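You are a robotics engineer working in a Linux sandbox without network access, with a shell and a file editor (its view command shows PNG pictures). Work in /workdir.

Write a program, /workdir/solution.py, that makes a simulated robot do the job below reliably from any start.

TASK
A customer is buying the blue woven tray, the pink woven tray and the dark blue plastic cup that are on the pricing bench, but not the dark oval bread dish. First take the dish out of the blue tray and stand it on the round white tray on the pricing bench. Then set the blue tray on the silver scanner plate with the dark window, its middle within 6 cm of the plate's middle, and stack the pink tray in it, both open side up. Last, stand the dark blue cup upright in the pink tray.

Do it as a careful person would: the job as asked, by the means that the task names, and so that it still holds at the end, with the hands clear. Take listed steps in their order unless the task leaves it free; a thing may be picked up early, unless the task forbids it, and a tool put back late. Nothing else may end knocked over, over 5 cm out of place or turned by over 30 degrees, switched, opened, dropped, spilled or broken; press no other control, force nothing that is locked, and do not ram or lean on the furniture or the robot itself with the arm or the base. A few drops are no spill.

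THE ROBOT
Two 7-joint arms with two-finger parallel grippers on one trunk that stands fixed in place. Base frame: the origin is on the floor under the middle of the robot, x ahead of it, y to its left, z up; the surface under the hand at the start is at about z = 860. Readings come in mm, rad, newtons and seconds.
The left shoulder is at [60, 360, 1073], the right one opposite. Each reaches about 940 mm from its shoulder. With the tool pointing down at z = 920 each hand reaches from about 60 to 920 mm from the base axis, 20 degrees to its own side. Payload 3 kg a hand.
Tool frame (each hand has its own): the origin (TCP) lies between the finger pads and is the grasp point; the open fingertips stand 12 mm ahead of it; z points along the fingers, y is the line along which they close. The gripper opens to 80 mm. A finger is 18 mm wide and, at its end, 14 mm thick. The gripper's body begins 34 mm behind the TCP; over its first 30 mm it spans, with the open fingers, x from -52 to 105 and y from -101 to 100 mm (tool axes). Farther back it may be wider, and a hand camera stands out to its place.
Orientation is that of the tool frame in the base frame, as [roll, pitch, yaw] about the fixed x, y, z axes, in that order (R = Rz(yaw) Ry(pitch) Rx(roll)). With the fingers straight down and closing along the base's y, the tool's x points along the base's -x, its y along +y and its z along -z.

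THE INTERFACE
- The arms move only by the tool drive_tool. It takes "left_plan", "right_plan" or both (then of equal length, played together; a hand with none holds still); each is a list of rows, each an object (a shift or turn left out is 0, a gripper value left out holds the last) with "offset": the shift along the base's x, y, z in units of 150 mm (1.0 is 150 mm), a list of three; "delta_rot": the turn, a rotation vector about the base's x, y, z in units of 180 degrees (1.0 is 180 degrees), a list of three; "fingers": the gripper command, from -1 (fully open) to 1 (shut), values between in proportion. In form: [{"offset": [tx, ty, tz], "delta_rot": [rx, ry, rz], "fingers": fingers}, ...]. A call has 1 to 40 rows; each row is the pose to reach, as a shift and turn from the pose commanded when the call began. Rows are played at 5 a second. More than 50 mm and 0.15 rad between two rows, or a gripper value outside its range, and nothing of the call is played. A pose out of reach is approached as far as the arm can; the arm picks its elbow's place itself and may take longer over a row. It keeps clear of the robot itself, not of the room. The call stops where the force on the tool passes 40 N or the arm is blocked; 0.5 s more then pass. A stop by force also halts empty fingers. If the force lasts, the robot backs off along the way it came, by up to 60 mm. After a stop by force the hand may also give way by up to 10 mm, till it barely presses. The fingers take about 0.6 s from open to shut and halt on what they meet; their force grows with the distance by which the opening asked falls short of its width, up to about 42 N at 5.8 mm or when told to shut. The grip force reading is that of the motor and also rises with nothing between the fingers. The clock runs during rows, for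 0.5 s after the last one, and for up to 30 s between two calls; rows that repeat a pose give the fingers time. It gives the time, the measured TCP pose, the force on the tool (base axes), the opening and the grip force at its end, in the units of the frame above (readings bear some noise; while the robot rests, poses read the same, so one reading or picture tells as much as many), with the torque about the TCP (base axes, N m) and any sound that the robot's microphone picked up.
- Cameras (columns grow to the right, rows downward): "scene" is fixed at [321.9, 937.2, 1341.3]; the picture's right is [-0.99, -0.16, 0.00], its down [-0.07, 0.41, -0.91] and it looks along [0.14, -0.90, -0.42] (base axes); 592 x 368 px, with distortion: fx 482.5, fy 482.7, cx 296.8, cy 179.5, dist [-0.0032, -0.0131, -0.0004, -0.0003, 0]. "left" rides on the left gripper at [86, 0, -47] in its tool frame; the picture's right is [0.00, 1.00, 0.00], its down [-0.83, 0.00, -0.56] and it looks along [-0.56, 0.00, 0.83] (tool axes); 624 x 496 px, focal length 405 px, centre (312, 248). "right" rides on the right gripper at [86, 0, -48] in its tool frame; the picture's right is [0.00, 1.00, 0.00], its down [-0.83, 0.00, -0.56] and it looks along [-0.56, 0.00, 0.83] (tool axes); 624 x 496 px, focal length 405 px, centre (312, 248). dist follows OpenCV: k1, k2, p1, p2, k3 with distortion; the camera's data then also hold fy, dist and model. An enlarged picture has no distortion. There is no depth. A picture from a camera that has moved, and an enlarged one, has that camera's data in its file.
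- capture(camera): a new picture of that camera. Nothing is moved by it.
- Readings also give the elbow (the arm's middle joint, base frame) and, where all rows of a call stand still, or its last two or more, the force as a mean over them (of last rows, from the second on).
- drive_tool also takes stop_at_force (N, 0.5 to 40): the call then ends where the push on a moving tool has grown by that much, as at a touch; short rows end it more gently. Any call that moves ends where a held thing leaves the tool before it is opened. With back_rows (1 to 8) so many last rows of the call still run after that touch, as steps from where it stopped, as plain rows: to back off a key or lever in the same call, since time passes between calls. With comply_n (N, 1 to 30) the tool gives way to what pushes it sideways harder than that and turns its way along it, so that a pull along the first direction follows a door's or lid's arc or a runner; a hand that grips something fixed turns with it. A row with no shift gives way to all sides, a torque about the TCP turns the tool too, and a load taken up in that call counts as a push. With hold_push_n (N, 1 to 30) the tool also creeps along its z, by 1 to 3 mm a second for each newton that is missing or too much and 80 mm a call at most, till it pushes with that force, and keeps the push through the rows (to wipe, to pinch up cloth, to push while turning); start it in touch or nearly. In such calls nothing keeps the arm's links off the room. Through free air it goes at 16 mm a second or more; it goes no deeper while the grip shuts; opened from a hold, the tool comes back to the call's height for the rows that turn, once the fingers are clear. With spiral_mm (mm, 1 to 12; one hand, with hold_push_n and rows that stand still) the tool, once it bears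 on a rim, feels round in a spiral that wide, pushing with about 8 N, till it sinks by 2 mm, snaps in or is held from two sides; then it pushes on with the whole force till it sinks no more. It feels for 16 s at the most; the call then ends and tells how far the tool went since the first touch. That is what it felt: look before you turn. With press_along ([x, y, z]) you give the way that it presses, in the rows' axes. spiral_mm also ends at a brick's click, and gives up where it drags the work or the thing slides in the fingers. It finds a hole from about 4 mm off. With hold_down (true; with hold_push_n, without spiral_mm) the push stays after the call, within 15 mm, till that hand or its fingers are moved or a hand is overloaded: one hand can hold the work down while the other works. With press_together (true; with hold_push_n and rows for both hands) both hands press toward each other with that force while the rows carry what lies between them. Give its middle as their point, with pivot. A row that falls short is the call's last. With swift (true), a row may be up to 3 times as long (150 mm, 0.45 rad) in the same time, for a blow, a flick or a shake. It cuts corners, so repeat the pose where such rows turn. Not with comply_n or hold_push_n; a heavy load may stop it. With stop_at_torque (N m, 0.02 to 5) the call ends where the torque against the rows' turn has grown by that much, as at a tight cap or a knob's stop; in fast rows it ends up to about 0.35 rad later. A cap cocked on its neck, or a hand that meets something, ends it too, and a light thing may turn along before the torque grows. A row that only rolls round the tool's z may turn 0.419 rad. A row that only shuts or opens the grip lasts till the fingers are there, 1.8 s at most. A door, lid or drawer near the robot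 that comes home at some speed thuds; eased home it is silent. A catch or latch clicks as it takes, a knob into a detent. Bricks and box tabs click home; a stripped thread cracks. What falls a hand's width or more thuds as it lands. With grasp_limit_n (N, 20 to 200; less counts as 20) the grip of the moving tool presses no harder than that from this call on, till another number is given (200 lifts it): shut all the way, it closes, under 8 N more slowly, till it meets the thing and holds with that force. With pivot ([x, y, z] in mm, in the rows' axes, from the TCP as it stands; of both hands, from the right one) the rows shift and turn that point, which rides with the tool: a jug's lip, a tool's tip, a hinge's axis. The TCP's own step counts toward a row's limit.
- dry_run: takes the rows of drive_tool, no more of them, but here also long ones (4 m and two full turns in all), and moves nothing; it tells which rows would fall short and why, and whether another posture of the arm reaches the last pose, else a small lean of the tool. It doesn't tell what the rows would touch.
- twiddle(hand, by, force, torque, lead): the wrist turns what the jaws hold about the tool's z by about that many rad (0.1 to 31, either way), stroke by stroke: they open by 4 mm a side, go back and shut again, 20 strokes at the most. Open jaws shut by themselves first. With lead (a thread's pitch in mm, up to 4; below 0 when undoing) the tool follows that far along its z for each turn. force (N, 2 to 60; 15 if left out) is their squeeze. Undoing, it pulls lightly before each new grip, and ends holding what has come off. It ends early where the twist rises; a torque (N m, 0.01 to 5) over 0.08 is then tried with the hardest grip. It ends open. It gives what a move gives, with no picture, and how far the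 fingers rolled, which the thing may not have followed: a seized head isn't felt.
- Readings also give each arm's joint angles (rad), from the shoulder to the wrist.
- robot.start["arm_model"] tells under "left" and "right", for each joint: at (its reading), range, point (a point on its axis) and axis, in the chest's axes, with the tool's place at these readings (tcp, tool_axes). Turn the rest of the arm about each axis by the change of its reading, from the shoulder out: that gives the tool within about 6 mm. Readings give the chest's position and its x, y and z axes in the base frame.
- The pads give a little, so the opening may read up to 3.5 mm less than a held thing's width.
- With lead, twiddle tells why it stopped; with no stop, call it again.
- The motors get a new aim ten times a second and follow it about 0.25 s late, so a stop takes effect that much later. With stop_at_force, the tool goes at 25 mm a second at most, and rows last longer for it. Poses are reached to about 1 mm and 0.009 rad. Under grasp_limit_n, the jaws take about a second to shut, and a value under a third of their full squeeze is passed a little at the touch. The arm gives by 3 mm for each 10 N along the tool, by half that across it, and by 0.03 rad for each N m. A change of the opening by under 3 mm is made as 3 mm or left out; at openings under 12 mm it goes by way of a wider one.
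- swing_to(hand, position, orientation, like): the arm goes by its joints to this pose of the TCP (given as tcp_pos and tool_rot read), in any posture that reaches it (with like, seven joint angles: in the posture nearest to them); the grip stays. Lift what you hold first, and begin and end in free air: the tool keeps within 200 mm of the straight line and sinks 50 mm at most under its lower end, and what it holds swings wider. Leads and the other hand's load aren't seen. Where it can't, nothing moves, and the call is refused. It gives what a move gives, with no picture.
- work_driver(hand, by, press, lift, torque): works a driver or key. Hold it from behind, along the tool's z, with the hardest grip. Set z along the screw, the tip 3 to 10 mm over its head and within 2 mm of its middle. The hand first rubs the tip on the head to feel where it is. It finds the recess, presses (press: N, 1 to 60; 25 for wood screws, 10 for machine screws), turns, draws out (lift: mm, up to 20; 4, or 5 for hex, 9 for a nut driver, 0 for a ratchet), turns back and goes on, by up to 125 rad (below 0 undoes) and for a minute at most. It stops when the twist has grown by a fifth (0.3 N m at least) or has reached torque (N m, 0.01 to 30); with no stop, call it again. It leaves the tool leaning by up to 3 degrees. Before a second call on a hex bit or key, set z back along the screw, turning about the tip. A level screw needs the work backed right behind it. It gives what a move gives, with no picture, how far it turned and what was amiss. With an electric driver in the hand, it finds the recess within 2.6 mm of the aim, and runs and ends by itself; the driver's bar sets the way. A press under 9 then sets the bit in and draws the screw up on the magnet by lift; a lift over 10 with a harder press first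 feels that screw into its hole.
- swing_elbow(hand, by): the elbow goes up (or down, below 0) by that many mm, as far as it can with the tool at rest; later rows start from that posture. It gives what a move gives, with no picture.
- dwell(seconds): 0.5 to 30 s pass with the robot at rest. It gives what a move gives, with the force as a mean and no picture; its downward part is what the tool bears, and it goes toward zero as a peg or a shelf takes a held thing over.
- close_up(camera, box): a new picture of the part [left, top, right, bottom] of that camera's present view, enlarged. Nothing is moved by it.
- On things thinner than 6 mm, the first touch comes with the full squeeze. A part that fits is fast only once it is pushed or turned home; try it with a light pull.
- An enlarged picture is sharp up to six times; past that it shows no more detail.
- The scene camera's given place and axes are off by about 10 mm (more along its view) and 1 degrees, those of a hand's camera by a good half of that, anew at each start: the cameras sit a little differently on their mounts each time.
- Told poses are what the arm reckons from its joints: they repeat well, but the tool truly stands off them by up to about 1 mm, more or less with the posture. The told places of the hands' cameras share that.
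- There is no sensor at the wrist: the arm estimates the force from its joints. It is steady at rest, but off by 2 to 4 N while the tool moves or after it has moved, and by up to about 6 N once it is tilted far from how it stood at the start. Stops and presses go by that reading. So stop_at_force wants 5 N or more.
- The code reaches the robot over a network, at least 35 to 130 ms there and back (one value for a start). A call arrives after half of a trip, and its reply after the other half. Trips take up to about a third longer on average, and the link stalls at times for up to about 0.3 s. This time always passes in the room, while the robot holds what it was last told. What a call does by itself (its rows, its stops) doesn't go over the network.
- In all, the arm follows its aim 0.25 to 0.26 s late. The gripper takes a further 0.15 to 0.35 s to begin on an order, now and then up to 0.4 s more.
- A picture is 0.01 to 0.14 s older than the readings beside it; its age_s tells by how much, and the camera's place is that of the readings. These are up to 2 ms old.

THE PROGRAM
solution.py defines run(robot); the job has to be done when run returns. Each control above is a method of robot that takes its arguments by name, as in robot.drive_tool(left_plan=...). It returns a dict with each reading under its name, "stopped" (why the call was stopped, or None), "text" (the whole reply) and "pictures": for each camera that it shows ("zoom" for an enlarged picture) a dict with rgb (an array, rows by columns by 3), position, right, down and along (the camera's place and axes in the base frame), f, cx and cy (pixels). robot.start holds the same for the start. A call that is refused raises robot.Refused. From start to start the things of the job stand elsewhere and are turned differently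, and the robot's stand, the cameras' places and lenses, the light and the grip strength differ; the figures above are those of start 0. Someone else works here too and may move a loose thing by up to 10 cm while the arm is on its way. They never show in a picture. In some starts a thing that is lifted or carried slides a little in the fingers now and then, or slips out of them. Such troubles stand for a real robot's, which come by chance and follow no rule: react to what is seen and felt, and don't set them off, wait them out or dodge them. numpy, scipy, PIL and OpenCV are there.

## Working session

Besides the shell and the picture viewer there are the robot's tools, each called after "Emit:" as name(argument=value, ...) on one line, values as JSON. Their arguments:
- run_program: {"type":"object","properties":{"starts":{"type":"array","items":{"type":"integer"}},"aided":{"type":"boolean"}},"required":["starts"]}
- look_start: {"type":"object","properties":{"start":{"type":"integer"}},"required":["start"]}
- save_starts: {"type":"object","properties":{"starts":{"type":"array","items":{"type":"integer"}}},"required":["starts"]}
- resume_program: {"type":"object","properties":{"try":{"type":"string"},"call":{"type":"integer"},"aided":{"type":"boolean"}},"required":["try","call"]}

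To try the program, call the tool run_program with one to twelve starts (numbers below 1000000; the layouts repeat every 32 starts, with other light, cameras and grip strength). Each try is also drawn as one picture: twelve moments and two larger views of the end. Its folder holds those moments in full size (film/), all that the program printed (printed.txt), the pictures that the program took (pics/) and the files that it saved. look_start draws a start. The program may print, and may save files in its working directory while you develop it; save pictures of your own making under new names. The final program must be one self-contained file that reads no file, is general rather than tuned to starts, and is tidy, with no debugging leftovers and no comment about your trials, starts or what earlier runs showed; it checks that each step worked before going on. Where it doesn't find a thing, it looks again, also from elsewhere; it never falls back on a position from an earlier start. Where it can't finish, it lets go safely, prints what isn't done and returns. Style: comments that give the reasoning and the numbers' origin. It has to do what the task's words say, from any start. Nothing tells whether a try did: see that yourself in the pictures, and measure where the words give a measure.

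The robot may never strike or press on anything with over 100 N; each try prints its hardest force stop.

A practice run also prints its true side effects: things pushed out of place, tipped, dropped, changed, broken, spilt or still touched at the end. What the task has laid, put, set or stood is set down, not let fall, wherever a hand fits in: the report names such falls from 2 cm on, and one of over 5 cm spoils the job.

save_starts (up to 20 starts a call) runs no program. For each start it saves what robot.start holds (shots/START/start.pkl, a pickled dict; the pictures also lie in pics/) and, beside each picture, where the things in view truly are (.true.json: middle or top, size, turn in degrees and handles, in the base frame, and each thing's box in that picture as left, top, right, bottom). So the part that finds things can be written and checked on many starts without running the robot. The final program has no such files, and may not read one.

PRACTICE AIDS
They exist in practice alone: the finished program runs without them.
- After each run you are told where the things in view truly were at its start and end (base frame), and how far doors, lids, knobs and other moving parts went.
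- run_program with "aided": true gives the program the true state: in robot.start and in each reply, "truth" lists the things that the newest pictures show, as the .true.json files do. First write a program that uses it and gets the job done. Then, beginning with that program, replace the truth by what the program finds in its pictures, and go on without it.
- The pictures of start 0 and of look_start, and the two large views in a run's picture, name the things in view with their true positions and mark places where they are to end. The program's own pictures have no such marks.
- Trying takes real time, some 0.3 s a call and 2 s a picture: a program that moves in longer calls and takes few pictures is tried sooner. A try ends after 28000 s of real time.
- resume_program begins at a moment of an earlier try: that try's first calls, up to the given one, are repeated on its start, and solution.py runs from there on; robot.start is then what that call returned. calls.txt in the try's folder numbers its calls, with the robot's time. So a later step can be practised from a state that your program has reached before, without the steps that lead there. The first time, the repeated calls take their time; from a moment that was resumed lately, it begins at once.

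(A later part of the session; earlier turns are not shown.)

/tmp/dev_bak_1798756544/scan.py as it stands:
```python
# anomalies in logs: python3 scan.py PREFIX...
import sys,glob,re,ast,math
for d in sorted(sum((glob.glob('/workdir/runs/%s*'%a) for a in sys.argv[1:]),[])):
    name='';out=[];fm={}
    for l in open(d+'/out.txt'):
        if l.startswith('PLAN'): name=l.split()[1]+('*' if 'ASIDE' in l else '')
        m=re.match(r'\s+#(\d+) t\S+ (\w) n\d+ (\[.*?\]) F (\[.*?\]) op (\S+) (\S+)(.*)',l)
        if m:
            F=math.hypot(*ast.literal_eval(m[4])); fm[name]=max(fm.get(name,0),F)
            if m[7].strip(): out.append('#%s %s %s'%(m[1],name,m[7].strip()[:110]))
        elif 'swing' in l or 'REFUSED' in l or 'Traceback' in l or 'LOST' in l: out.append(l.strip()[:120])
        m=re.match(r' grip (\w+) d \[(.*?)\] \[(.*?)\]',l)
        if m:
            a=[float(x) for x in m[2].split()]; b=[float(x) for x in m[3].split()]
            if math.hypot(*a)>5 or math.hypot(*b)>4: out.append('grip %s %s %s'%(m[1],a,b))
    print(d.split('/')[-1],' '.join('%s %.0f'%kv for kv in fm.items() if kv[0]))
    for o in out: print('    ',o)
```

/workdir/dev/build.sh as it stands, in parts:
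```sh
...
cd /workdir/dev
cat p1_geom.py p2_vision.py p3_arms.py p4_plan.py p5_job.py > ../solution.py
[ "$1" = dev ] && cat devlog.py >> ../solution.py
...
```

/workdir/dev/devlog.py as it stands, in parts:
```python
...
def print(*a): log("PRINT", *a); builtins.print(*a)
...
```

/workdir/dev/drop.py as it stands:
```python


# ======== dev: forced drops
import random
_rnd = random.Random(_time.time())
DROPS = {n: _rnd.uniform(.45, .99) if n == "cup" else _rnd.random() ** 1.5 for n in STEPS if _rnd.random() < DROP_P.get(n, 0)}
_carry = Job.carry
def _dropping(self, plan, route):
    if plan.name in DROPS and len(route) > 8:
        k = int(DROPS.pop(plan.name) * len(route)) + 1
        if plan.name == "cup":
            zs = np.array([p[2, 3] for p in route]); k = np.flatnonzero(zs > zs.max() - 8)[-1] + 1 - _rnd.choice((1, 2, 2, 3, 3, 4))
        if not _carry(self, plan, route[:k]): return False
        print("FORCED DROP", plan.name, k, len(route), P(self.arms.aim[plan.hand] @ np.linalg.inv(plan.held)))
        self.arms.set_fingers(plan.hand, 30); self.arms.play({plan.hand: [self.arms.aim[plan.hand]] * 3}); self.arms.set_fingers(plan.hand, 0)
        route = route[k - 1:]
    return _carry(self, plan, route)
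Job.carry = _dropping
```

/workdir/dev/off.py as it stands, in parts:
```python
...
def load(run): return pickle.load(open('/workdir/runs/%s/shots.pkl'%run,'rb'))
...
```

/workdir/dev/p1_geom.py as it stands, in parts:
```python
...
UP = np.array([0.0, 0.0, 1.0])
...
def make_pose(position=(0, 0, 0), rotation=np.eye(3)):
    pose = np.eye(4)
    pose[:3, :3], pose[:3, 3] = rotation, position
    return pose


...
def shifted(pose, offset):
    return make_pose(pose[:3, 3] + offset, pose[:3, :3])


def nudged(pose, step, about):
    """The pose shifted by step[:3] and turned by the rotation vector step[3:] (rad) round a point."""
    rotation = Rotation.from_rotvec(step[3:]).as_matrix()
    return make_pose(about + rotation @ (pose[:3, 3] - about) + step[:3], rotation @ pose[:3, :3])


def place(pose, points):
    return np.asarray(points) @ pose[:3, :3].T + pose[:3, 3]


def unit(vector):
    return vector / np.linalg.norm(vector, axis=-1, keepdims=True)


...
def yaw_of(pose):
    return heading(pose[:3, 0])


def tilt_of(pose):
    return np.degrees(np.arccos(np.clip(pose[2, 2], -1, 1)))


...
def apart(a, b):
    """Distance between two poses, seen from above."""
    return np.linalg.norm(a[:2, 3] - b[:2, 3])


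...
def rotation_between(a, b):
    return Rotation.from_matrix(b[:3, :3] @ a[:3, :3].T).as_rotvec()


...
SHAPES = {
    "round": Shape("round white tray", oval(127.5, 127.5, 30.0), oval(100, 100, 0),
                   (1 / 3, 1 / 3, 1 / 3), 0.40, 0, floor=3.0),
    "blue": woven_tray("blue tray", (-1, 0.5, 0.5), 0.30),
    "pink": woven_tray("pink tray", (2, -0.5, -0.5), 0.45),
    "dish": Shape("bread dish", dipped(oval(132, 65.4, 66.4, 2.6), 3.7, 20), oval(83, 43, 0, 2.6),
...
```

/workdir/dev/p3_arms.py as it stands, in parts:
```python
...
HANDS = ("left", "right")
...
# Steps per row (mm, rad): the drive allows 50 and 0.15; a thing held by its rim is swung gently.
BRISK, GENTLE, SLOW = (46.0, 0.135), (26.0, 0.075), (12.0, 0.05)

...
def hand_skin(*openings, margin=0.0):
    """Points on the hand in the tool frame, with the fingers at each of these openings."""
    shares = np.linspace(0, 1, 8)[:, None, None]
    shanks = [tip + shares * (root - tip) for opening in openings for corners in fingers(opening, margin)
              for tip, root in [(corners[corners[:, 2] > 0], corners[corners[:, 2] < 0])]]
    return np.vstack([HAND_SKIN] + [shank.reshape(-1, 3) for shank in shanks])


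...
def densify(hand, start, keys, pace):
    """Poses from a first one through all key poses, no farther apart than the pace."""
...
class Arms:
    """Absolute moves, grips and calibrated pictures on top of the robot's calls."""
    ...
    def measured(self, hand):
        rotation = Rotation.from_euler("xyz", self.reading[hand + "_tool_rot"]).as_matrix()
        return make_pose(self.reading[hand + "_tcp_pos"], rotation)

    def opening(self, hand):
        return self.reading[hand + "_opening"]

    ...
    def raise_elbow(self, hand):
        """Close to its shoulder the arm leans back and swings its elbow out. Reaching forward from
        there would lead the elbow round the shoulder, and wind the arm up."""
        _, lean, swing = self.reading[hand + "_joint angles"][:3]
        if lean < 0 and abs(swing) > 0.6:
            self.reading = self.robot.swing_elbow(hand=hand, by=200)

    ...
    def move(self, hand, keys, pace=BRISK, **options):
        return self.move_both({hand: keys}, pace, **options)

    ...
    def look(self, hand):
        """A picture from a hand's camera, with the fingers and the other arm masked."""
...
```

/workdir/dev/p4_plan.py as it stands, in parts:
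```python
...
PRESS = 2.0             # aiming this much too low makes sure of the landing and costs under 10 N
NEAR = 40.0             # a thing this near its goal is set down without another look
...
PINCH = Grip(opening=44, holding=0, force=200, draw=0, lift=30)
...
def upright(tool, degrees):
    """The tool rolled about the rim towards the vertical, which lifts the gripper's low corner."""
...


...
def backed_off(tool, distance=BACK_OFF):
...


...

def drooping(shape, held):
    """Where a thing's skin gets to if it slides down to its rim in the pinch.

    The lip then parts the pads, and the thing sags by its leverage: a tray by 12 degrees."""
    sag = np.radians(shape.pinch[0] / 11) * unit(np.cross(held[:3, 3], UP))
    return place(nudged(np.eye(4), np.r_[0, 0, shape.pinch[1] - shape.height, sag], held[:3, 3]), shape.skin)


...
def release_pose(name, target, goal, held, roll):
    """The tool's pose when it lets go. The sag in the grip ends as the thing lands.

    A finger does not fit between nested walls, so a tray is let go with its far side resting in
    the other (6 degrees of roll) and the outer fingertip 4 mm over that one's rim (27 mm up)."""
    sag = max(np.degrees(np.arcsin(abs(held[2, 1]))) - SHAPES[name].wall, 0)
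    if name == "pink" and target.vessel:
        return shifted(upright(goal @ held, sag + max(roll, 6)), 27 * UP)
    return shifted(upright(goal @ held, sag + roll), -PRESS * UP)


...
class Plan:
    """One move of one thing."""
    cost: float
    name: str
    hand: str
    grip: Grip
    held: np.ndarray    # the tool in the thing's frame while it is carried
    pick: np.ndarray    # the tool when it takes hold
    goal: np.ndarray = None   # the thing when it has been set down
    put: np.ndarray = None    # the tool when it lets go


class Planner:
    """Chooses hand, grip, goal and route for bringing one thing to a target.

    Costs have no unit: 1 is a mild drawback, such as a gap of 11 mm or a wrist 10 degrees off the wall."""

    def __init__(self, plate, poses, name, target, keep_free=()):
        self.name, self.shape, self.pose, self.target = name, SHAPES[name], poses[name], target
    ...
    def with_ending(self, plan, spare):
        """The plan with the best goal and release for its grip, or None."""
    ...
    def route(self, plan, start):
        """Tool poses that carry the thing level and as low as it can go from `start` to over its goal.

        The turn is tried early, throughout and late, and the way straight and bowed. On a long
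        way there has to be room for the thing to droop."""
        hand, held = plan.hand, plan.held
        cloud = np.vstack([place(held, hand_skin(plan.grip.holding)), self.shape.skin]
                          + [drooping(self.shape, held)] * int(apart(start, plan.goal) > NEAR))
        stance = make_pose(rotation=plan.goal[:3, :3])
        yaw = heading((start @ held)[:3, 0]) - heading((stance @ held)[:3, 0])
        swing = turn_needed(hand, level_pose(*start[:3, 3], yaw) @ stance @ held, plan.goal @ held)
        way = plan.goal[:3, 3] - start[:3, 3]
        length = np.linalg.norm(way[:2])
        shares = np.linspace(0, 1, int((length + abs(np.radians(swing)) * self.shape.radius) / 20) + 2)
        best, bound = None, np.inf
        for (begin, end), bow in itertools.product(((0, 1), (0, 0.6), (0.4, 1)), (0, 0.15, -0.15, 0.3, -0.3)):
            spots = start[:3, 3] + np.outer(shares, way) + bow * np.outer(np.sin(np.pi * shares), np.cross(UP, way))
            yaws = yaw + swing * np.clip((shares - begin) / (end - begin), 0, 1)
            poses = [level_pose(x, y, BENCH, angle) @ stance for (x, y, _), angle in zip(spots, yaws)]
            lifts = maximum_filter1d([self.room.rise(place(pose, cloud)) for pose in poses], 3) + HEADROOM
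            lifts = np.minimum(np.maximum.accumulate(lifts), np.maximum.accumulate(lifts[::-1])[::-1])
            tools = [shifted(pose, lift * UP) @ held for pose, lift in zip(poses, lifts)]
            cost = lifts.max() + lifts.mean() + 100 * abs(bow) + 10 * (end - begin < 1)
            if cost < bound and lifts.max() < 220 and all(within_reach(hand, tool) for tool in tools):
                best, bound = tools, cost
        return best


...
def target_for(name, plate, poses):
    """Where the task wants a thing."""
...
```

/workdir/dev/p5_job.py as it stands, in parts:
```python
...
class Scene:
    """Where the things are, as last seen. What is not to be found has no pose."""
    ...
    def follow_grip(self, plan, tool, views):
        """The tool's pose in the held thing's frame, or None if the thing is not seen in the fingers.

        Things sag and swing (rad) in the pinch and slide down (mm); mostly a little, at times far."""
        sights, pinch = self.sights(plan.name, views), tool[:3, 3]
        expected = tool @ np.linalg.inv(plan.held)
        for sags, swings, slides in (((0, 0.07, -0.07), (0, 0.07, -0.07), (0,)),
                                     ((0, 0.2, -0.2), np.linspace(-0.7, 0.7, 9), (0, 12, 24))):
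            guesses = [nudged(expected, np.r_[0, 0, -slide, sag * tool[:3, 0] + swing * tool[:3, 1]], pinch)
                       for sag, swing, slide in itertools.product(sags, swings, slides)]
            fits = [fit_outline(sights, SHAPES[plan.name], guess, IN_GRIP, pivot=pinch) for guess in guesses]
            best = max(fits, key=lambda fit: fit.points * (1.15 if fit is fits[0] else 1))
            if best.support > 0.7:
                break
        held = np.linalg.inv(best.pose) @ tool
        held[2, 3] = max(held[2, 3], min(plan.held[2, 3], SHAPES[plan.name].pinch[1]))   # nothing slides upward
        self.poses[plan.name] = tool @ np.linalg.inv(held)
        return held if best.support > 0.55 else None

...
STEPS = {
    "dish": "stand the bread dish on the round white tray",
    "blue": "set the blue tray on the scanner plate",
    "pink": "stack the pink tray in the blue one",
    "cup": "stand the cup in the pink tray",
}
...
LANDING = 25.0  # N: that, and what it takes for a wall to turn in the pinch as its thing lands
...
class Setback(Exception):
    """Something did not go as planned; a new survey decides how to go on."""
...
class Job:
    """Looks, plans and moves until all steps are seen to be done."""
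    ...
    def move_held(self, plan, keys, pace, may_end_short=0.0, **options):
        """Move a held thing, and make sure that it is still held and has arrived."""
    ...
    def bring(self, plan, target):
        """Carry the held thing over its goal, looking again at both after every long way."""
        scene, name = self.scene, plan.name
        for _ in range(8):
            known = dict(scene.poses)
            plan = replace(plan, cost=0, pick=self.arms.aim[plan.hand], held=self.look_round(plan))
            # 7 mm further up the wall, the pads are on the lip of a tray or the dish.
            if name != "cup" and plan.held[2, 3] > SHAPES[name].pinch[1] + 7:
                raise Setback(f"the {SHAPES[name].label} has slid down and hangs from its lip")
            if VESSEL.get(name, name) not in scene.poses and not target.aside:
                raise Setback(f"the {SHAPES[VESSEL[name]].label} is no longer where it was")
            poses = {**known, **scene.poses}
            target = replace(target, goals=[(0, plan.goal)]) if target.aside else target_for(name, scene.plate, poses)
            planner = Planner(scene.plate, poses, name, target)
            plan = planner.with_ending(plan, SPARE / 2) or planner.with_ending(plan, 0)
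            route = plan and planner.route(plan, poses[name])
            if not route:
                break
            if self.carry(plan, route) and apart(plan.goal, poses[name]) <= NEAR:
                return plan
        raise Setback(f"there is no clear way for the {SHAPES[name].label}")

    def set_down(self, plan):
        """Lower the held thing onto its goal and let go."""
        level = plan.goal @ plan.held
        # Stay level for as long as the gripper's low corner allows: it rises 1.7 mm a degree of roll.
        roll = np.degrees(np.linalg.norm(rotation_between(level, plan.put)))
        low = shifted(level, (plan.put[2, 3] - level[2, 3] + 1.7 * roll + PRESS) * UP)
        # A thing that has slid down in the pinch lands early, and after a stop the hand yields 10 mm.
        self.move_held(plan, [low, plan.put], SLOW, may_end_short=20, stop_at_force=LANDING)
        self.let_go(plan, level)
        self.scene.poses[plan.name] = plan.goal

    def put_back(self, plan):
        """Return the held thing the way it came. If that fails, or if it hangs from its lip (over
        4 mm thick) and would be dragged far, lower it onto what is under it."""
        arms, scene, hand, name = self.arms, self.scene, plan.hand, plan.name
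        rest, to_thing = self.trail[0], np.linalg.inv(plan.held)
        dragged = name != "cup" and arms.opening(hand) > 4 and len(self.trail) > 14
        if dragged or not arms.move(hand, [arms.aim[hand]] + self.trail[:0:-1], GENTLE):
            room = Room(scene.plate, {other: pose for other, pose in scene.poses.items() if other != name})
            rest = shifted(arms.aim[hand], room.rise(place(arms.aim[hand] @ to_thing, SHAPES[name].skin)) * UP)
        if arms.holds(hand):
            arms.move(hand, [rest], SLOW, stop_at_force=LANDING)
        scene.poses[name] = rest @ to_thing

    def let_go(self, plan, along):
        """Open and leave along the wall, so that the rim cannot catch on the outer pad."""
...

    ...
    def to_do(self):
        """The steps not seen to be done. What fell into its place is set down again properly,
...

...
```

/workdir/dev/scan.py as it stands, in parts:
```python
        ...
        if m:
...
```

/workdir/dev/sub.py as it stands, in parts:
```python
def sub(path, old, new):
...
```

```bash
cd /workdir/dev; cat > ed3.py <<'E'
from sub import sub
sub('p3_arms.py','''BRISK, GENTLE, SLOW = (46.0, 0.135), (26.0, 0.075), (12.0, 0.05)''',
'''BRISK, GENTLE, SLOW, CREEP = (46.0, 0.135), (26.0, 0.075), (12.0, 0.05), (3.0, 0.02)''')
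sub('p4_plan.py','''def drooping(shape, held):
    """Where a thing's skin gets to if it slides down to its rim in the pinch.

    The lip then parts the pads, and the thing sags by its leverage: a tray by 12 degrees."""
    sag = np.radians(shape.pinch[0] / 11) * unit(np.cross(held[:3, 3], UP))
    return place(nudged(np.eye(4), np.r_[0, 0, shape.pinch[1] - shape.height, sag], held[:3, 3]), shape.skin)
''','''def sag_of(name, held):
    """By how much a pinched wall has turned between the pads."""
    return max(np.degrees(np.arcsin(abs(held[2, 1]))) - SHAPES[name].wall, 0)


def hangs(name, held):
    """Whether a tray or the dish has slid down to its lip, which the pads reach after 7 mm."""
    return name != "cup" and held[2, 3] > SHAPES[name].pinch[1] + 7


def drooping(name, held):
    """Where a thing's skin may yet get to in the pinch.

    Once it hangs, the lip parts the pads and the thing sags by its leverage, a tray by 30 degrees.
    Till then there is room for the slide and 40 % of that: a higher way would mean a harder fall."""
    shape = SHAPES[name]
    full = 30 * shape.pinch[0] / SHAPES["blue"].pinch[0]
    slide, sag = (0, full - sag_of(name, held)) if hangs(name, held) else (shape.height - shape.pinch[1], 0.4 * full)
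    step = np.r_[0, 0, -slide, np.radians(sag) * -unit(np.cross(held[:3, 3], UP)) * -1]
    return place(nudged(np.eye(4), step, held[:3, 3]), shape.skin)
'''.replace('-unit(np.cross(held[:3, 3], UP)) * -1','unit(np.cross(held[:3, 3], UP))'))
sub('p4_plan.py','''    sag = max(np.degrees(np.arcsin(abs(held[2, 1]))) - SHAPES[name].wall, 0)
    if name''','''    sag = sag_of(name, held)
    if name''')
sub('p4_plan.py','''    put: np.ndarray = None    # the tool when it lets go
''','''    put: np.ndarray = None    # the tool when it lets go

    @property
    def arrival(self):
        """The thing as it comes down on its goal. One that hangs stays aslant, for to level it the
        hand would have to lean further than the wrist allows; it levels itself as it lands."""
        sag = sag_of(self.name, self.held) * hangs(self.name, self.held)
        return upright(self.goal @ self.held, sag) @ np.linalg.inv(self.held)
''')
sub('p4_plan.py','''        """Tool poses that carry the thing level and as low as it can go from `start` to over its goal.''',
'''        """Tool poses that carry the thing as low as it can go from `start` to over its goal.''')
sub('p4_plan.py','''        hand, held = plan.hand, plan.held
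        cloud = np.vstack([place(held, hand_skin(plan.grip.holding)), self.shape.skin]
                          + [drooping(self.shape, held)] * int(apart(start, plan.goal) > NEAR))
        stance = make_pose(rotation=plan.goal[:3, :3])
''','''        hand, held, arrival = plan.hand, plan.held, plan.arrival
        cloud = np.vstack([place(held, hand_skin(plan.grip.holding)), self.shape.skin]
                          + [drooping(self.name, held)] * int(apart(start, arrival) > NEAR))
        stance = make_pose(rotation=arrival[:3, :3])
''')
sub('p4_plan.py','''@ stance @ held, plan.goal @ held)
        way = plan.goal[:3, 3] - start[:3, 3]''','''@ stance @ held, arrival @ held)
        way = arrival[:3, 3] - start[:3, 3]''')
sub('p5_job.py','''        expected = tool @ np.linalg.inv(plan.held)
        for sags, swings, slides in (((0, 0.07, -0.07), (0, 0.07, -0.07), (0,)),
                                     ((0, 0.2, -0.2), np.linspace(-0.7, 0.7, 9), (0, 12, 24))):
            guesses = [nudged(expected, np.r_[0, 0, -slide, sag * tool[:3, 0] + swing * tool[:3, 1]], pinch)
''','''        expected, hinge = tool @ np.linalg.inv(plan.held), -np.sign(tool[2, 1]) * -tool[:3, 0]
        for sags, swings, slides in (((0, 0.07, -0.07), (0, 0.07, -0.07), (0,)),
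                                     ((0, 0.25, 0.5, -0.2), np.linspace(-0.7, 0.7, 9), (0, 12, 24))):
            guesses = [nudged(expected, np.r_[0, 0, -slide, sag * hinge + swing * tool[:3, 1]], pinch)
'''.replace('-np.sign(tool[2, 1]) * -tool[:3, 0]','np.sign(tool[2, 1]) * tool[:3, 0]'))
sub('p5_job.py','''            # 7 mm further up the wall, the pads are on the lip of a tray or the dish.
            if name != "cup" and plan.held[2, 3] > SHAPES[name].pinch[1] + 7:
                raise Setback(f"the {SHAPES[name].label} has slid down and hangs from its lip")
''','')
sub('p5_job.py','''apart(plan.goal, poses[name]) <= NEAR''','''apart(plan.arrival, poses[name]) <= NEAR''')
sub('p5_job.py','''        level = plan.goal @ plan.held
        # Stay level for as long as the gripper's low corner allows: it rises 1.7 mm a degree of roll.
        roll = np.degrees(np.linalg.norm(rotation_between(level, plan.put)))
        low = shifted(level, (plan.put[2, 3] - level[2, 3] + 1.7 * roll + PRESS) * UP)
        # A thing that has slid down in the pinch lands early, and after a stop the hand yields 10 mm.
        self.move_held(plan, [low, plan.put], SLOW, may_end_short=20, stop_at_force=LANDING)
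        self.let_go(plan, level)
''','''        carrying = plan.arrival @ plan.held
        # Roll as late as the gripper's low corner allows: it rises 1.7 mm a degree.
        roll = np.degrees(np.linalg.norm(rotation_between(carrying, plan.put)))
        low = shifted(carrying, (plan.put[2, 3] - carrying[2, 3] + 1.7 * roll + PRESS) * UP)
        # A thing that has slid down in the pinch lands early, and after a stop the hand yields 10 mm.
        self.move_held(plan, [low] + densify(plan.hand, low, [plan.put], CREEP), SLOW,
                       may_end_short=20, stop_at_force=LANDING)
        self.let_go(plan, carrying)
''')
sub('p5_job.py','''        """Return the held thing the way it came. If that fails, or if it hangs from its lip (over
        4 mm thick) and would be dragged far, lower it onto what is under it."""''','''        """Return the held thing the way it came or, if that fails, lower it onto what is under it.

        From its lip, which is over 4 mm thick, a tray hangs 70 mm lower than the way had room for."""''')
sub('p5_job.py','''        dragged = name != "cup" and arms.opening(hand) > 4 and len(self.trail) > 14
        if dragged or not arms.move(hand, [arms.aim[hand]] + self.trail[:0:-1], GENTLE):
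''','''        lift = 70 * UP * (name != "cup" and arms.opening(hand) > 4)
        if not arms.move(hand, [shifted(pose, lift) for pose in [arms.aim[hand]] + self.trail[:0:-1]], GENTLE):
''')
E
python3 ed3.py && ./build.sh dev && cat > t27.py <<'E'
import pickle,json,time
from PIL import Image
exec(''.join(open('p%s.py'%p).read() for p in ('1_geom','2_vision','3_arms','4_plan','5_job')))
np.set_printoptions(precision=1,suppress=True,linewidth=200)
SH=pickle.load(open('/workdir/runs/031_start312/shots.pkl','rb'))
G=[r for r in SH if 'grip' in r and r['name']=='blue'][0]
S,out=pickle.load(open('/workdir/runs/033_start312/probe.pkl','rb'))
class R:
    start=S
    def capture(s,camera): return out[1+HANDS.index(camera)]
arms=Arms(R()); arms.mount=G['mount']
scene=Scene(G['plate']); scene.poses=dict(G['before'])
tool=arms.measured('right')
plan=Plan(0,'blue','right',PINCH,G['found'],tool)
t=time.time(); held=scene.follow_grip(plan,tool,[arms.look(h) for h in HANDS]); print(time.time()-t)
T=scene.poses['blue']; print(held is not None, place(T,UP*31), yaw_of(T), tilt_of(T), held[:3,3], sag_of('blue',held), hangs('blue',held))
plan=replace(plan,held=held)
pl=Planner(scene.plate,scene.poses,'blue',target_for('blue',scene.plate,scene.poses))
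plan=pl.with_ending(plan,6); print(plan.goal[:3,3],plan.put[:3,3],tilt_of(plan.put),tilt_of(plan.arrival))
for p in pl.route(plan,T): print(p[:3,3],round(tilt_of(p)),place(p@np.linalg.inv(held),SHAPES['blue'].skin)[:,2].min().round(), place(p@np.linalg.inv(held),drooping('blue',held))[:,2].min().round())
E
python3 t27.py
```

```text
1580 ../solution.py
0.8361103534698486
True [ 663.7 -194.1  949.6] -51.71485450652143 27.17611201477017 [   4.5 -137.6   60. ] 27.53766614011876 True
[774.7 -99.6 862. ] [ 638.7 -120.8  920. ] 175.69163414277486 27.527643730023705
[ 581.1 -264.4 1094.7] 154 929.0 921.0
[ 587.2 -257.  1094.7] 154 929.0 921.0
[ 593.4 -249.5 1089.5] 154 924.0 916.0
[ 599.5 -242.1 1078.9] 154 913.0 906.0
[ 605.6 -234.7 1073.5] 154 908.0 900.0
[ 611.8 -227.3 1056.5] 154 891.0 883.0
[ 614.5 -215.7 1050.6] 154 885.0 877.0
[ 616.6 -202.8 1048.3] 154 883.0 875.0
[ 619.2 -189.7 1048.3] 154 883.0 875.0
[ 622.2 -176.2 1048.3] 154 883.0 875.0
[ 625.6 -162.6 1048.3] 154 883.0 875.0
[ 629.5 -148.8 1048.3] 154 883.0 875.0
[ 633.9 -134.9 1048.3] 154 883.0 875.0
[ 638.7 -120.8 1048.3] 154 883.0 875.0
```

```bash
cd /workdir/dev; python3 - <<'E'
from sub import sub
sub('p4_plan.py','''    """Whether a tray or the dish has slid down to its lip, which the pads reach after 7 mm."""
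    return name != "cup" and held[2, 3] > SHAPES[name].pinch[1] + 7
''','''    """Whether a tray or the dish has slid down to its lip. The pads reach that after 7 mm, and a
    wall that lies flat between them sags by under 5 degrees."""
    return name != "cup" and (held[2, 3] > SHAPES[name].pinch[1] + 7 or sag_of(name, held) > 10)
''')
E
cat > hang.py <<'E'


# ======== dev: forced hanging from the lip
import random
_rnd = random.Random(_time.time())
HANGS = {n: _rnd.uniform(.05, 1) for n in STEPS if _rnd.random() < HANG_P.get(n, 0)}
_pick_up, _bring = Job.pick_up, Job.bring
FAKE = []
def _high_pick(self, plan):
    FAKE.clear()
    if plan.name in HANGS and self.to_do()[0] == plan.name:
        d = _rnd.uniform(16, 21) if plan.name != "dish" else _rnd.uniform(11, 15)
        FAKE.append(d)
        flat = self.scene.poses[plan.name] @ plan.held
        plan = replace(plan, pick=backed_off(plan.pick, d), held=backed_off(plan.held, d))
    _pick_up(self, plan)
def _blind(self, plan, target):
    if FAKE:
        route = Planner(self.scene.plate, self.scene.poses, plan.name, target).route(plan, self.scene.poses[plan.name])
        k = max(int(HANGS.pop(plan.name) * len(route)) - 2, 0)
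        up = (110 if plan.name != "dish" else 50) * UP
        for s in range(0, k + 1, 4):
            self.arms.raise_elbow(plan.hand)
            self.move_held(plan, [shifted(p, up) for p in route[s:min(s + 4, k + 1)]], GENTLE)
        self.trail = self.trail[:2] + route[:k]
        self.move_held(plan, route[k:k + 3], GENTLE)
        print("FORCED HANG", plan.name, k, len(route), round(FAKE[0]), self.arms.opening(plan.hand))
    return _bring(self, plan, target)
Job.pick_up, Job.bring = _high_pick, _blind
E
cat > build.sh <<'E'
#!/bin/bash
# ./build.sh [dev ["{'cup':1}" ["{'blue':1}"]]]
cd /workdir/dev
cat p1_geom.py p2_vision.py p3_arms.py p4_plan.py p5_job.py > ../solution.py
[ "$1" = dev ] && cat devlog.py >> ../solution.py
[ -n "$2" ] && { echo "DROP_P = $2" >> ../solution.py; cat drop.py >> ../solution.py; }
[ -n "$3" ] && { echo "HANG_P = $3" >> ../solution.py; cat hang.py >> ../solution.py; }
python3 -m py_compile ../solution.py && wc -l ../solution.py
E
./build.sh dev "" "dict(dish=.6,blue=1,pink=1)"
```

```text
1611 ../solution.py
```

Emit:
run_program(starts=[312,315,317,321,304,309], aided=true)

```text
start 312: the program ran to its end; ended at 390 s after 255 calls; force stops 0; side effects: none; picture: runs/039_start312/film.png
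truly, at the start (base frame, mm): bread dish middle [600.0, -410.0, 898.0], turned 0.0 degrees; round tray middle [506.0, -112.0, 876.0], turned 10.0 degrees; woven tray middle [600.0, -410.0, 891.0], turned -90.0 degrees; scanner plate top [760.0, -100.0, 862.0], turned -90.0 degrees; woven tray middle [717.0, 355.0, 891.0], turned 57.0 degrees; plastic cup middle [401.0, 103.0, 910.0], turned 98.0 degrees; new tray top [717.0, 355.0, 864.0], turned 57.0 degrees; promotion sticker middle [642.0, -595.0, 861.0], turned -94.0 degrees; backing card middle [640.0, -630.0, 860.0], turned -94.0 degrees; promotion sticker middle [638.0, -665.0, 861.0], turned -94.0 degrees
truly, at the end (base frame, mm): bread dish middle [483.0, -111.0, 897.0], turned 90.0 degrees; round tray middle [506.0, -112.0, 876.0], turned 10.0 degrees; woven tray middle [808.0, -102.0, 894.0], turned -179.0 degrees; scanner plate top [760.0, -100.0, 862.0], turned -90.0 degrees; woven tray middle [808.0, -102.0, 899.0], turned 1.0 degrees; plastic cup middle [805.0, -101.0, 922.0], turned 97.0 degrees; new tray top [807.0, -102.0, 872.0], turned 1.0 degrees
truly, parts that move: barcode scanner trigger turns from 0 (shut) to 12 (open) degrees: -0 at the start, -0 to -0 on the way, -0 at the end; price checker switch turns from -12 (shut) to 12 (open) degrees: 12 at the start, 12 to 12 on the way, 12 at the end; print key slides from 0 (shut) to 3 (open) mm: -0 at the start, -0 to -0 on the way, -0 at the end; printer lid turns from 0 (shut) to 95 (open) degrees: -0 at the start, -0 to -0 on the way, -0 at the end; clear key slides from 0 (shut) to 3 (open) mm: -0 at the start, -0 to -0 on the way, -0 at the end; cleaning cabinet drawer slides from 0 (shut) to 655 (open) mm: 0 at the start, 0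 to 0 on the way, 0 at the end; top label chest drawer slides from 0 (shut) to 655 (open) mm: 0 at the start, 0 to 0 on the way, 0 at the end; second label chest drawer slides from 0 (shut) to 655 (open) mm: 0 at the start, 0 to 0 on the way, 0 at the end
FORCED HANG dish 4 28 12 2.3
Setback: the blue tray slipped out of the fingers.
FORCED HANG pink 12 36 19 5.1
Setback: the pink tray is not where the fingers should hold it.
All done.

start 315: the program ran to its end; ended at 290 s after 182 calls; force stops 0; side effects: none; picture: runs/039_start315/film.png
truly, at the start (base frame, mm): bread dish middle [550.0, -460.0, 898.0], turned 0.0 degrees; round tray middle [435.0, -138.0, 876.0], turned -77.0 degrees; woven tray middle [550.0, -460.0, 891.0], turned -90.0 degrees; scanner plate top [710.0, -150.0, 862.0], turned -90.0 degrees; woven tray middle [670.0, 285.0, 891.0], turned 162.0 degrees; plastic cup middle [295.0, 319.0, 910.0], turned 20.0 degrees; new tray top [670.0, 285.0, 864.0], turned 162.0 degrees; print key middle [863.0, -478.0, 949.0], slid to -0.0 (shut 0.0, open 3.0)
truly, at the end (base frame, mm): bread dish middle [412.0, -137.0, 897.0], turned 90.0 degrees; round tray middle [435.0, -138.0, 876.0], turned -77.0 degrees; woven tray middle [748.0, -183.0, 894.0], turned -169.0 degrees; scanner plate top [710.0, -150.0, 862.0], turned -90.0 degrees; woven tray middle [748.0, -183.0, 898.0], turned -169.0 degrees; plastic cup middle [747.0, -181.0, 921.0], turned 29.0 degrees; new tray top [748.0, -183.0, 871.0], turned -169.0 degrees
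truly, parts that move: print key slides from 0 (shut) to 3 (open) mm: -0 at the start, -0 to -0 on the way, -0 at the end; barcode scanner trigger turns from 0 (shut) to 12 (open) degrees: -0 at the start, -0 to -0 on the way, -0 at the end; price checker switch turns from -12 (shut) to 12 (open) degrees: 12 at the start, 12 to 12 on the way, 12 at the end; clear key slides from 0 (shut) to 3 (open) mm: -0 at the start, -0 to -0 on the way, -0 at the end; printer lid turns from 0 (shut) to 95 (open) degrees: -0 at the start, -0 to -0 on the way, -0 at the end; top label chest drawer slides from 0 (shut) to 655 (open) mm: 0 at the start, 0 to 0 on the way, 0 at the end; second label chest drawer slides from 0 (shut) to 655 (open) mm: 0 at the start, 0 to 0 on the way, 0 at the end
FORCED HANG dish 3 29 12 2.5
FORCED HANG blue 26 36 17 5.0
FORCED HANG pink 7 31 21 5.0
Setback: there is no clear way for the pink tray.
Setback: the dark blue cup is no longer where it was.
All done.

start 317: the program ran to its end; ended at 258 s after 160 calls; force stops 0; side effects: none; picture: runs/039_start317/film.png
truly, at the start (base frame, mm): bread dish middle [500.0, -460.0, 898.0], turned 0.0 degrees; round tray middle [384.0, -128.0, 876.0], turned 167.0 degrees; woven tray middle [500.0, -460.0, 891.0], turned -90.0 degrees; scanner plate top [660.0, -150.0, 862.0], turned -90.0 degrees; woven tray middle [501.0, 251.0, 891.0], turned 179.0 degrees; plastic cup middle [295.0, 335.0, 910.0], turned 65.0 degrees; new tray top [501.0, 251.0, 864.0], turned 179.0 degrees
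truly, at the end (base frame, mm): bread dish middle [361.0, -126.0, 897.0], turned 90.0 degrees; round tray middle [384.0, -128.0, 876.0], turned 167.0 degrees; woven tray middle [695.0, -163.0, 894.0], turned -165.0 degrees; scanner plate top [660.0, -150.0, 862.0], turned -90.0 degrees; woven tray middle [695.0, -163.0, 899.0], turned 15.0 degrees; plastic cup middle [692.0, -162.0, 922.0], turned 76.0 degrees; new tray top [694.0, -163.0, 872.0], turned 15.0 degrees
truly, parts that move: price checker switch turns from -12 (shut) to 12 (open) degrees: 12 at the start, 12 to 12 on the way, 12 at the end; barcode scanner trigger turns from 0 (shut) to 12 (open) degrees: -0 at the start, -0 to -0 on the way, -0 at the end; print key slides from 0 (shut) to 3 (open) mm: -0 at the start, -0 to -0 on the way, -0 at the end; printer lid turns from 0 (shut) to 95 (open) degrees: -0 at the start, -0 to -0 on the way, -0 at the end; clear key slides from 0 (shut) to 3 (open) mm: -0 at the start, -0 to -0 on the way, -0 at the end
FORCED HANG blue 29 34 18 5.1
Setback: the dark blue cup is no longer where it was.
FORCED HANG pink 13 59 17 4.9
All done.

start 321: the program ran to its end; ended at 234 s after 146 calls; force stops 0; side effects: none; picture: runs/039_start321/film.png
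truly, at the start (base frame, mm): bread dish middle [500.0, -460.0, 898.0], turned 0.0 degrees; round tray middle [410.0, -152.0, 876.0], turned -89.0 degrees; woven tray middle [500.0, -460.0, 891.0], turned -90.0 degrees; scanner plate top [660.0, -150.0, 862.0], turned -90.0 degrees; woven tray middle [576.0, 424.0, 891.0], turned 80.0 degrees; plastic cup middle [246.0, 136.0, 910.0], turned -23.0 degrees; new tray top [576.0, 424.0, 864.0], turned 80.0 degrees; lid middle [955.0, 200.0, 1027.0], turned -80.0 degrees; print key middle [813.0, -478.0, 949.0], slid to -0.0 (shut 0.0, open 3.0); barcode scanner trigger middle [906.0, 25.0, 985.0], turned to -0.0 degrees (shut 0.0, open 12.0); barcode scanner middle [940.0, 25.0, 956.0], turned -90.0 degrees; glass storage jar middle [955.0, 200.0, 942.0], turned -80.0 degrees
truly, at the end (base frame, mm): bread dish middle [387.0, -151.0, 897.0], turned 90.0 degrees; round tray middle [410.0, -152.0, 876.0], turned -89.0 degrees; woven tray middle [695.0, -149.0, 894.0], turned -174.0 degrees; scanner plate top [660.0, -150.0, 862.0], turned -90.0 degrees; woven tray middle [694.0, -149.0, 899.0], turned 6.0 degrees; plastic cup middle [695.0, -148.0, 922.0], turned -18.0 degrees; new tray top [694.0, -149.0, 872.0], turned 6.0 degrees
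truly, parts that move: print key slides from 0 (shut) to 3 (open) mm: -0 at the start, -0 to -0 on the way, -0 at the end; barcode scanner trigger turns from 0 (shut) to 12 (open) degrees: -0 at the start, -0 to -0 on the way, -0 at the end; price checker switch turns from -12 (shut) to 12 (open) degrees: 12 at the start, 12 to 12 on the way, 12 at the end; clear key slides from 0 (shut) to 3 (open) mm: -0 at the start, -0 to -0 on the way, -0 at the end; printer lid turns from 0 (shut) to 95 (open) degrees: -0 at the start, -0 to -0 on the way, -0 at the end
FORCED HANG blue 31 37 17 5.1
FORCED HANG pink 34 46 18 4.9
All done.

start 304: the program ran to its end; ended at 214 s after 146 calls; force stops 0; side effects: none; picture: runs/039_start304/film.png
truly, at the start (base frame, mm): bread dish middle [550.0, -360.0, 898.0], turned 0.0 degrees; round tray middle [400.0, -50.0, 876.0], turned -90.0 degrees; woven tray middle [550.0, -360.0, 891.0], turned -90.0 degrees; scanner plate top [710.0, -50.0, 862.0], turned -90.0 degrees; woven tray middle [695.0, 464.0, 891.0], turned 23.0 degrees; plastic cup middle [361.0, 335.0, 910.0], turned 135.0 degrees; new tray top [695.0, 464.0, 864.0], turned 23.0 degrees; print key middle [863.0, -378.0, 949.0], slid to -0.0 (shut 0.0, open 3.0)
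truly, at the end (base frame, mm): bread dish middle [383.0, -48.0, 897.0], turned 90.0 degrees; round tray middle [400.0, -50.0, 876.0], turned -90.0 degrees; woven tray middle [731.0, -58.0, 894.0], turned 1.0 degrees; scanner plate top [710.0, -50.0, 862.0], turned -90.0 degrees; woven tray middle [731.0, -59.0, 898.0], turned 1.0 degrees; plastic cup middle [730.0, -59.0, 921.0], turned -162.0 degrees; new tray top [731.0, -59.0, 871.0], turned 1.0 degrees
truly, parts that move: print key slides from 0 (shut) to 3 (open) mm: -0 at the start, -0 to -0 on the way, -0 at the end; barcode scanner trigger turns from 0 (shut) to 12 (open) degrees: -0 at the start, -0 to -0 on the way, -0 at the end; price checker switch turns from -12 (shut) to 12 (open) degrees: 12 at the start, 12 to 12 on the way, 12 at the end; clear key slides from 0 (shut) to 3 (open) mm: -0 at the start, -0 to -0 on the way, -0 at the end; printer lid turns from 0 (shut) to 95 (open) degrees: -0 at the start, -0 to -0 on the way, -0 at the end; top label chest drawer slides from 0 (shut) to 655 (open) mm: 0 at the start, 0 to 0 on the way, 0 at the end; second label chest drawer slides from 0 (shut) to 655 (open) mm: 0 at the start, 0 to 0 on the way, 0 at the end
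FORCED HANG blue 19 38 17 4.8
FORCED HANG pink 14 32 19 4.8
All done.

start 309: the program ran to its end; ended at 269 s after 169 calls; force stops 0; side effects: none; picture: runs/039_start309/film.png
truly, at the start (base frame, mm): bread dish middle [600.0, -460.0, 898.0], turned 0.0 degrees; round tray middle [429.0, -148.0, 876.0], turned 180.0 degrees; woven tray middle [600.0, -460.0, 891.0], turned -90.0 degrees; scanner plate top [760.0, -150.0, 862.0], turned -90.0 degrees; woven tray middle [626.0, 337.0, 891.0], turned -98.0 degrees; plastic cup middle [563.0, 71.0, 910.0], turned 98.0 degrees; new tray top [626.0, 337.0, 864.0], turned -98.0 degrees; lid middle [1055.0, 200.0, 1027.0], turned -80.0 degrees; barcode scanner trigger middle [1006.0, 25.0, 985.0], turned to -0.0 degrees (shut 0.0, open 12.0)
truly, at the end (base frame, mm): bread dish middle [419.0, -147.0, 897.0], turned 90.0 degrees; round tray middle [429.0, -148.0, 876.0], turned 180.0 degrees; woven tray middle [766.0, -149.0, 894.0], turned -180.0 degrees; scanner plate top [760.0, -150.0, 862.0], turned -90.0 degrees; woven tray middle [766.0, -149.0, 899.0], turned 0.0 degrees; plastic cup middle [765.0, -149.0, 922.0], turned 98.0 degrees; new tray top [766.0, -149.0, 872.0], turned 0.0 degrees
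truly, parts that move: barcode scanner trigger turns from 0 (shut) to 12 (open) degrees: -0 at the start, -0 to -0 on the way, -0 at the end; price checker switch turns from -12 (shut) to 12 (open) degrees: 12 at the start, 12 to 12 on the way, 12 at the end; print key slides from 0 (shut) to 3 (open) mm: -0 at the start, -0 to -0 on the way, -0 at the end; printer lid turns from 0 (shut) to 95 (open) degrees: -0 at the start, -0 to -0 on the way, -0 at the end; clear key slides from 0 (shut) to 3 (open) mm: -0 at the start, -0 to -0 on the way, -0 at the end; top label chest drawer slides from 0 (shut) to 655 (open) mm: 0 at the start, 0 to 0 on the way, 0 at the end; second label chest drawer slides from 0 (shut) to 655 (open) mm: 0 at the start, 0 to 0 on the way, 0 at the end
FORCED HANG dish 5 30 13 2.5
Setback: the blue tray slipped out of the fingers.
FORCED HANG pink 3 47 18 5.0
All done.
```

```bash
cd /workdir/runs; for s in 312 315 317 321 304 309; do echo == $s; grep -A9 "FORCED HANG" 039_start$s/out.txt | grep -E "FORCED|grip|GRIP|true|PRINT" | grep -v "true $" | cut -c1-150; done; cd ../dev; python3 scan.py 039 | grep -v "grip " | grep -v swing | cut -c1-140
```

```text
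== 312
PRINT FORCED HANG dish 4 28 12 2.3
 grip dish d [ -0.6   4.2 -11.7] [ 1.6 -0.2  0.4] centre [ 571.9 -340.3  976. ] y20.8 t1.6 sup 0.92
    true dish 572,-339,943 y20 t0 | tray 600,-410,860 y0 t0
PRINT FORCED HANG pink 12 36 19 5.1
 grip pink d [ -0.2   3.6 -22.8] [-16.4   6.9  -0.6] centre [746.2 156.7 970.4] y106.4 t17.6 sup 0.99
    true tray 806,-102,862 y269 t0 | tray 751,159,877 y104 t19
 grip pink d [ -3.8  -1.1 -23.2] [-28.8  -7.1  -2.2] centre [735.4 -74.1 973. ] y93.5 t45.2 sup 0.77
== 315
PRINT FORCED HANG dish 3 29 12 2.5
 grip dish d [  0.4   4.9 -12.5] [ 1.6 -0.2  1.1] centre [ 526.2 -400.   974.9] y17.4 t1.6 sup 0.94
    true dish 524,-398,942 y16 t0 | tray 550,-460,860 y0 t0
PRINT FORCED HANG blue 26 36 17 5.0
 grip blue d [ -0.2  -1.9 -12.9] [-21.8   0.   -0. ] centre [ 664.8 -211.9  967.8] y-66.2 t21.6 sup 1.00
    true tray 665,-211,887 y-66 t21 | tray 665,-211,887 y-66 t21
 grip blue d [-0.7 -0.7 -0.3] [-3.7 -0.2 -0. ] centre [ 716.3 -170.6 1003. ] y-75.1 t25.3 sup 1.00
    true tray 717,-170,913 y-75 t25
PRINT FORCED HANG pink 7 31 21 5.0
 grip pink d [  0.   -2.4 -15.2] [-19.9   8.2  -1.1] centre [678.8 134.4 972.6] y78.6 t20.8 sup 1.00
    true tray 748,-184,862 y-78 t0 | tray 683,135,869 y256 t20
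PRINT Setback: there is no clear way for the pink tray.
== 317
PRINT FORCED HANG blue 29 34 18 5.1
 grip blue d [  3.   -1.2 -19.6] [-25.2   0.4   0.2] centre [ 639.3 -186.2  940.2] y-70.1 t25.2 sup 1.00
    true tray 640,-184,854 y-70 t26
PRINT FORCED HANG pink 13 59 17 4.9
 grip pink d [  3.   -1.7 -12.1] [21.7  0.3 -0.2] centre [551.3 128.7 930.4] y18.3 t21.7 sup 1.00
    true tray 551,134,848 y198 t22 | tray 551,133,848 y198 t22
== 321
PRINT FORCED HANG blue 31 37 17 5.1
 grip blue d [  0.3  -1.9 -11.9] [-23.7   0.1   0.1] centre [ 660.2 -170.9  948.1] y-76.0 t23.8 sup 1.00
    true tray 662,-171,861 y-76 t23 | tray 662,-171,862 y-76 t23
PRINT FORCED HANG pink 34 46 18 4.9
 grip pink d [  0.8   0.4 -18.1] [-15.7  -1.3   0.2] centre [660.3 -34.2 976.7] y97.4 t15.5 sup 0.96
    true tray 690,-149,862 y-83 t0 | tray 663,-33,905 y98 t16
 grip pink d [-1.4 -1.   1.4] [-11.6  -0.3  -0.1] centre [ 659.  -150.6 1019.5] y96.3 t27.3 sup 0.95
    true tray 662,-150,925 y97 t28
== 304
PRINT FORCED HANG blue 19 38 17 4.8
 grip blue d [  0.8  -0.5 -12.2] [25.6 -0.3 -0.2] centre [ 543.4 -119.7  938.3] y50.6 t25.3 sup 1.00
    true tray 547,-123,848 y51 t25
 grip blue d [-0.7  1.1 -1.7] [2.4 0.3 0.1] centre [697.5 -50.3 956.7] y90.3 t28.0 sup 1.00
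PRINT FORCED HANG pink 14 32 19 4.8
 grip pink d [  1.9   0.7 -14.9] [-16.3   6.   -0.3] centre [705.  184.2 978.7] y99.0 t17.1 sup 1.00
    true tray 711,186,887 y97 t17
 grip pink d [-1.8 -2.4 -9. ] [-27.8  -4.7  -1.7] centre [669.7 -33.3 985.6] y93.5 t44.3 sup 0.99
== 309
PRINT FORCED HANG dish 5 30 13 2.5
 grip dish d [ -0.6   1.9 -13.5] [-0.2  0.2  1.1] centre [ 553.8 -380.5  973.7] y23.0 t0.5 sup 0.83
    true dish 554,-379,940 y22 t1 | tray 600,-460,860 y0 t0
PRINT FORCED HANG pink 3 47 18 5.0
 grip pink d [-2.4 -0.8 -0.4] [-12.    6.    2.2] centre [637.1 290.7 939. ] y-176.8 t13.4 sup 0.73
    true tray 640,289,851 y3 t15
039_start304 dish 6 blue 16 pink 4 cup 7
039_start309 dish 5 blue 5 pink 7 cup 4
     #62 blue stopped in row 5 (right hand): the held thing left the tool; the commanded pose is now the measured one
039_start312 dish 4 blue 5 pink 5 pink* 7 cup 5
     #63 blue stopped in row 8 (right hand): the held thing left the tool; the commanded pose is now the measured one
     GRIP LOST
     #136 pink stopped in row 6 (left hand): the held thing left the tool; the commanded pose is now the measured one
039_start315 dish 4 blue 15 pink 4 cup 4
039_start317 dish 7 blue 4 pink 5 cup 5
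039_start321 dish 7 blue 5 pink 5 cup 3
     #73 blue stopped in row 27 (right hand): the force on the tool changed by as much as was asked; the commanded pose now
```

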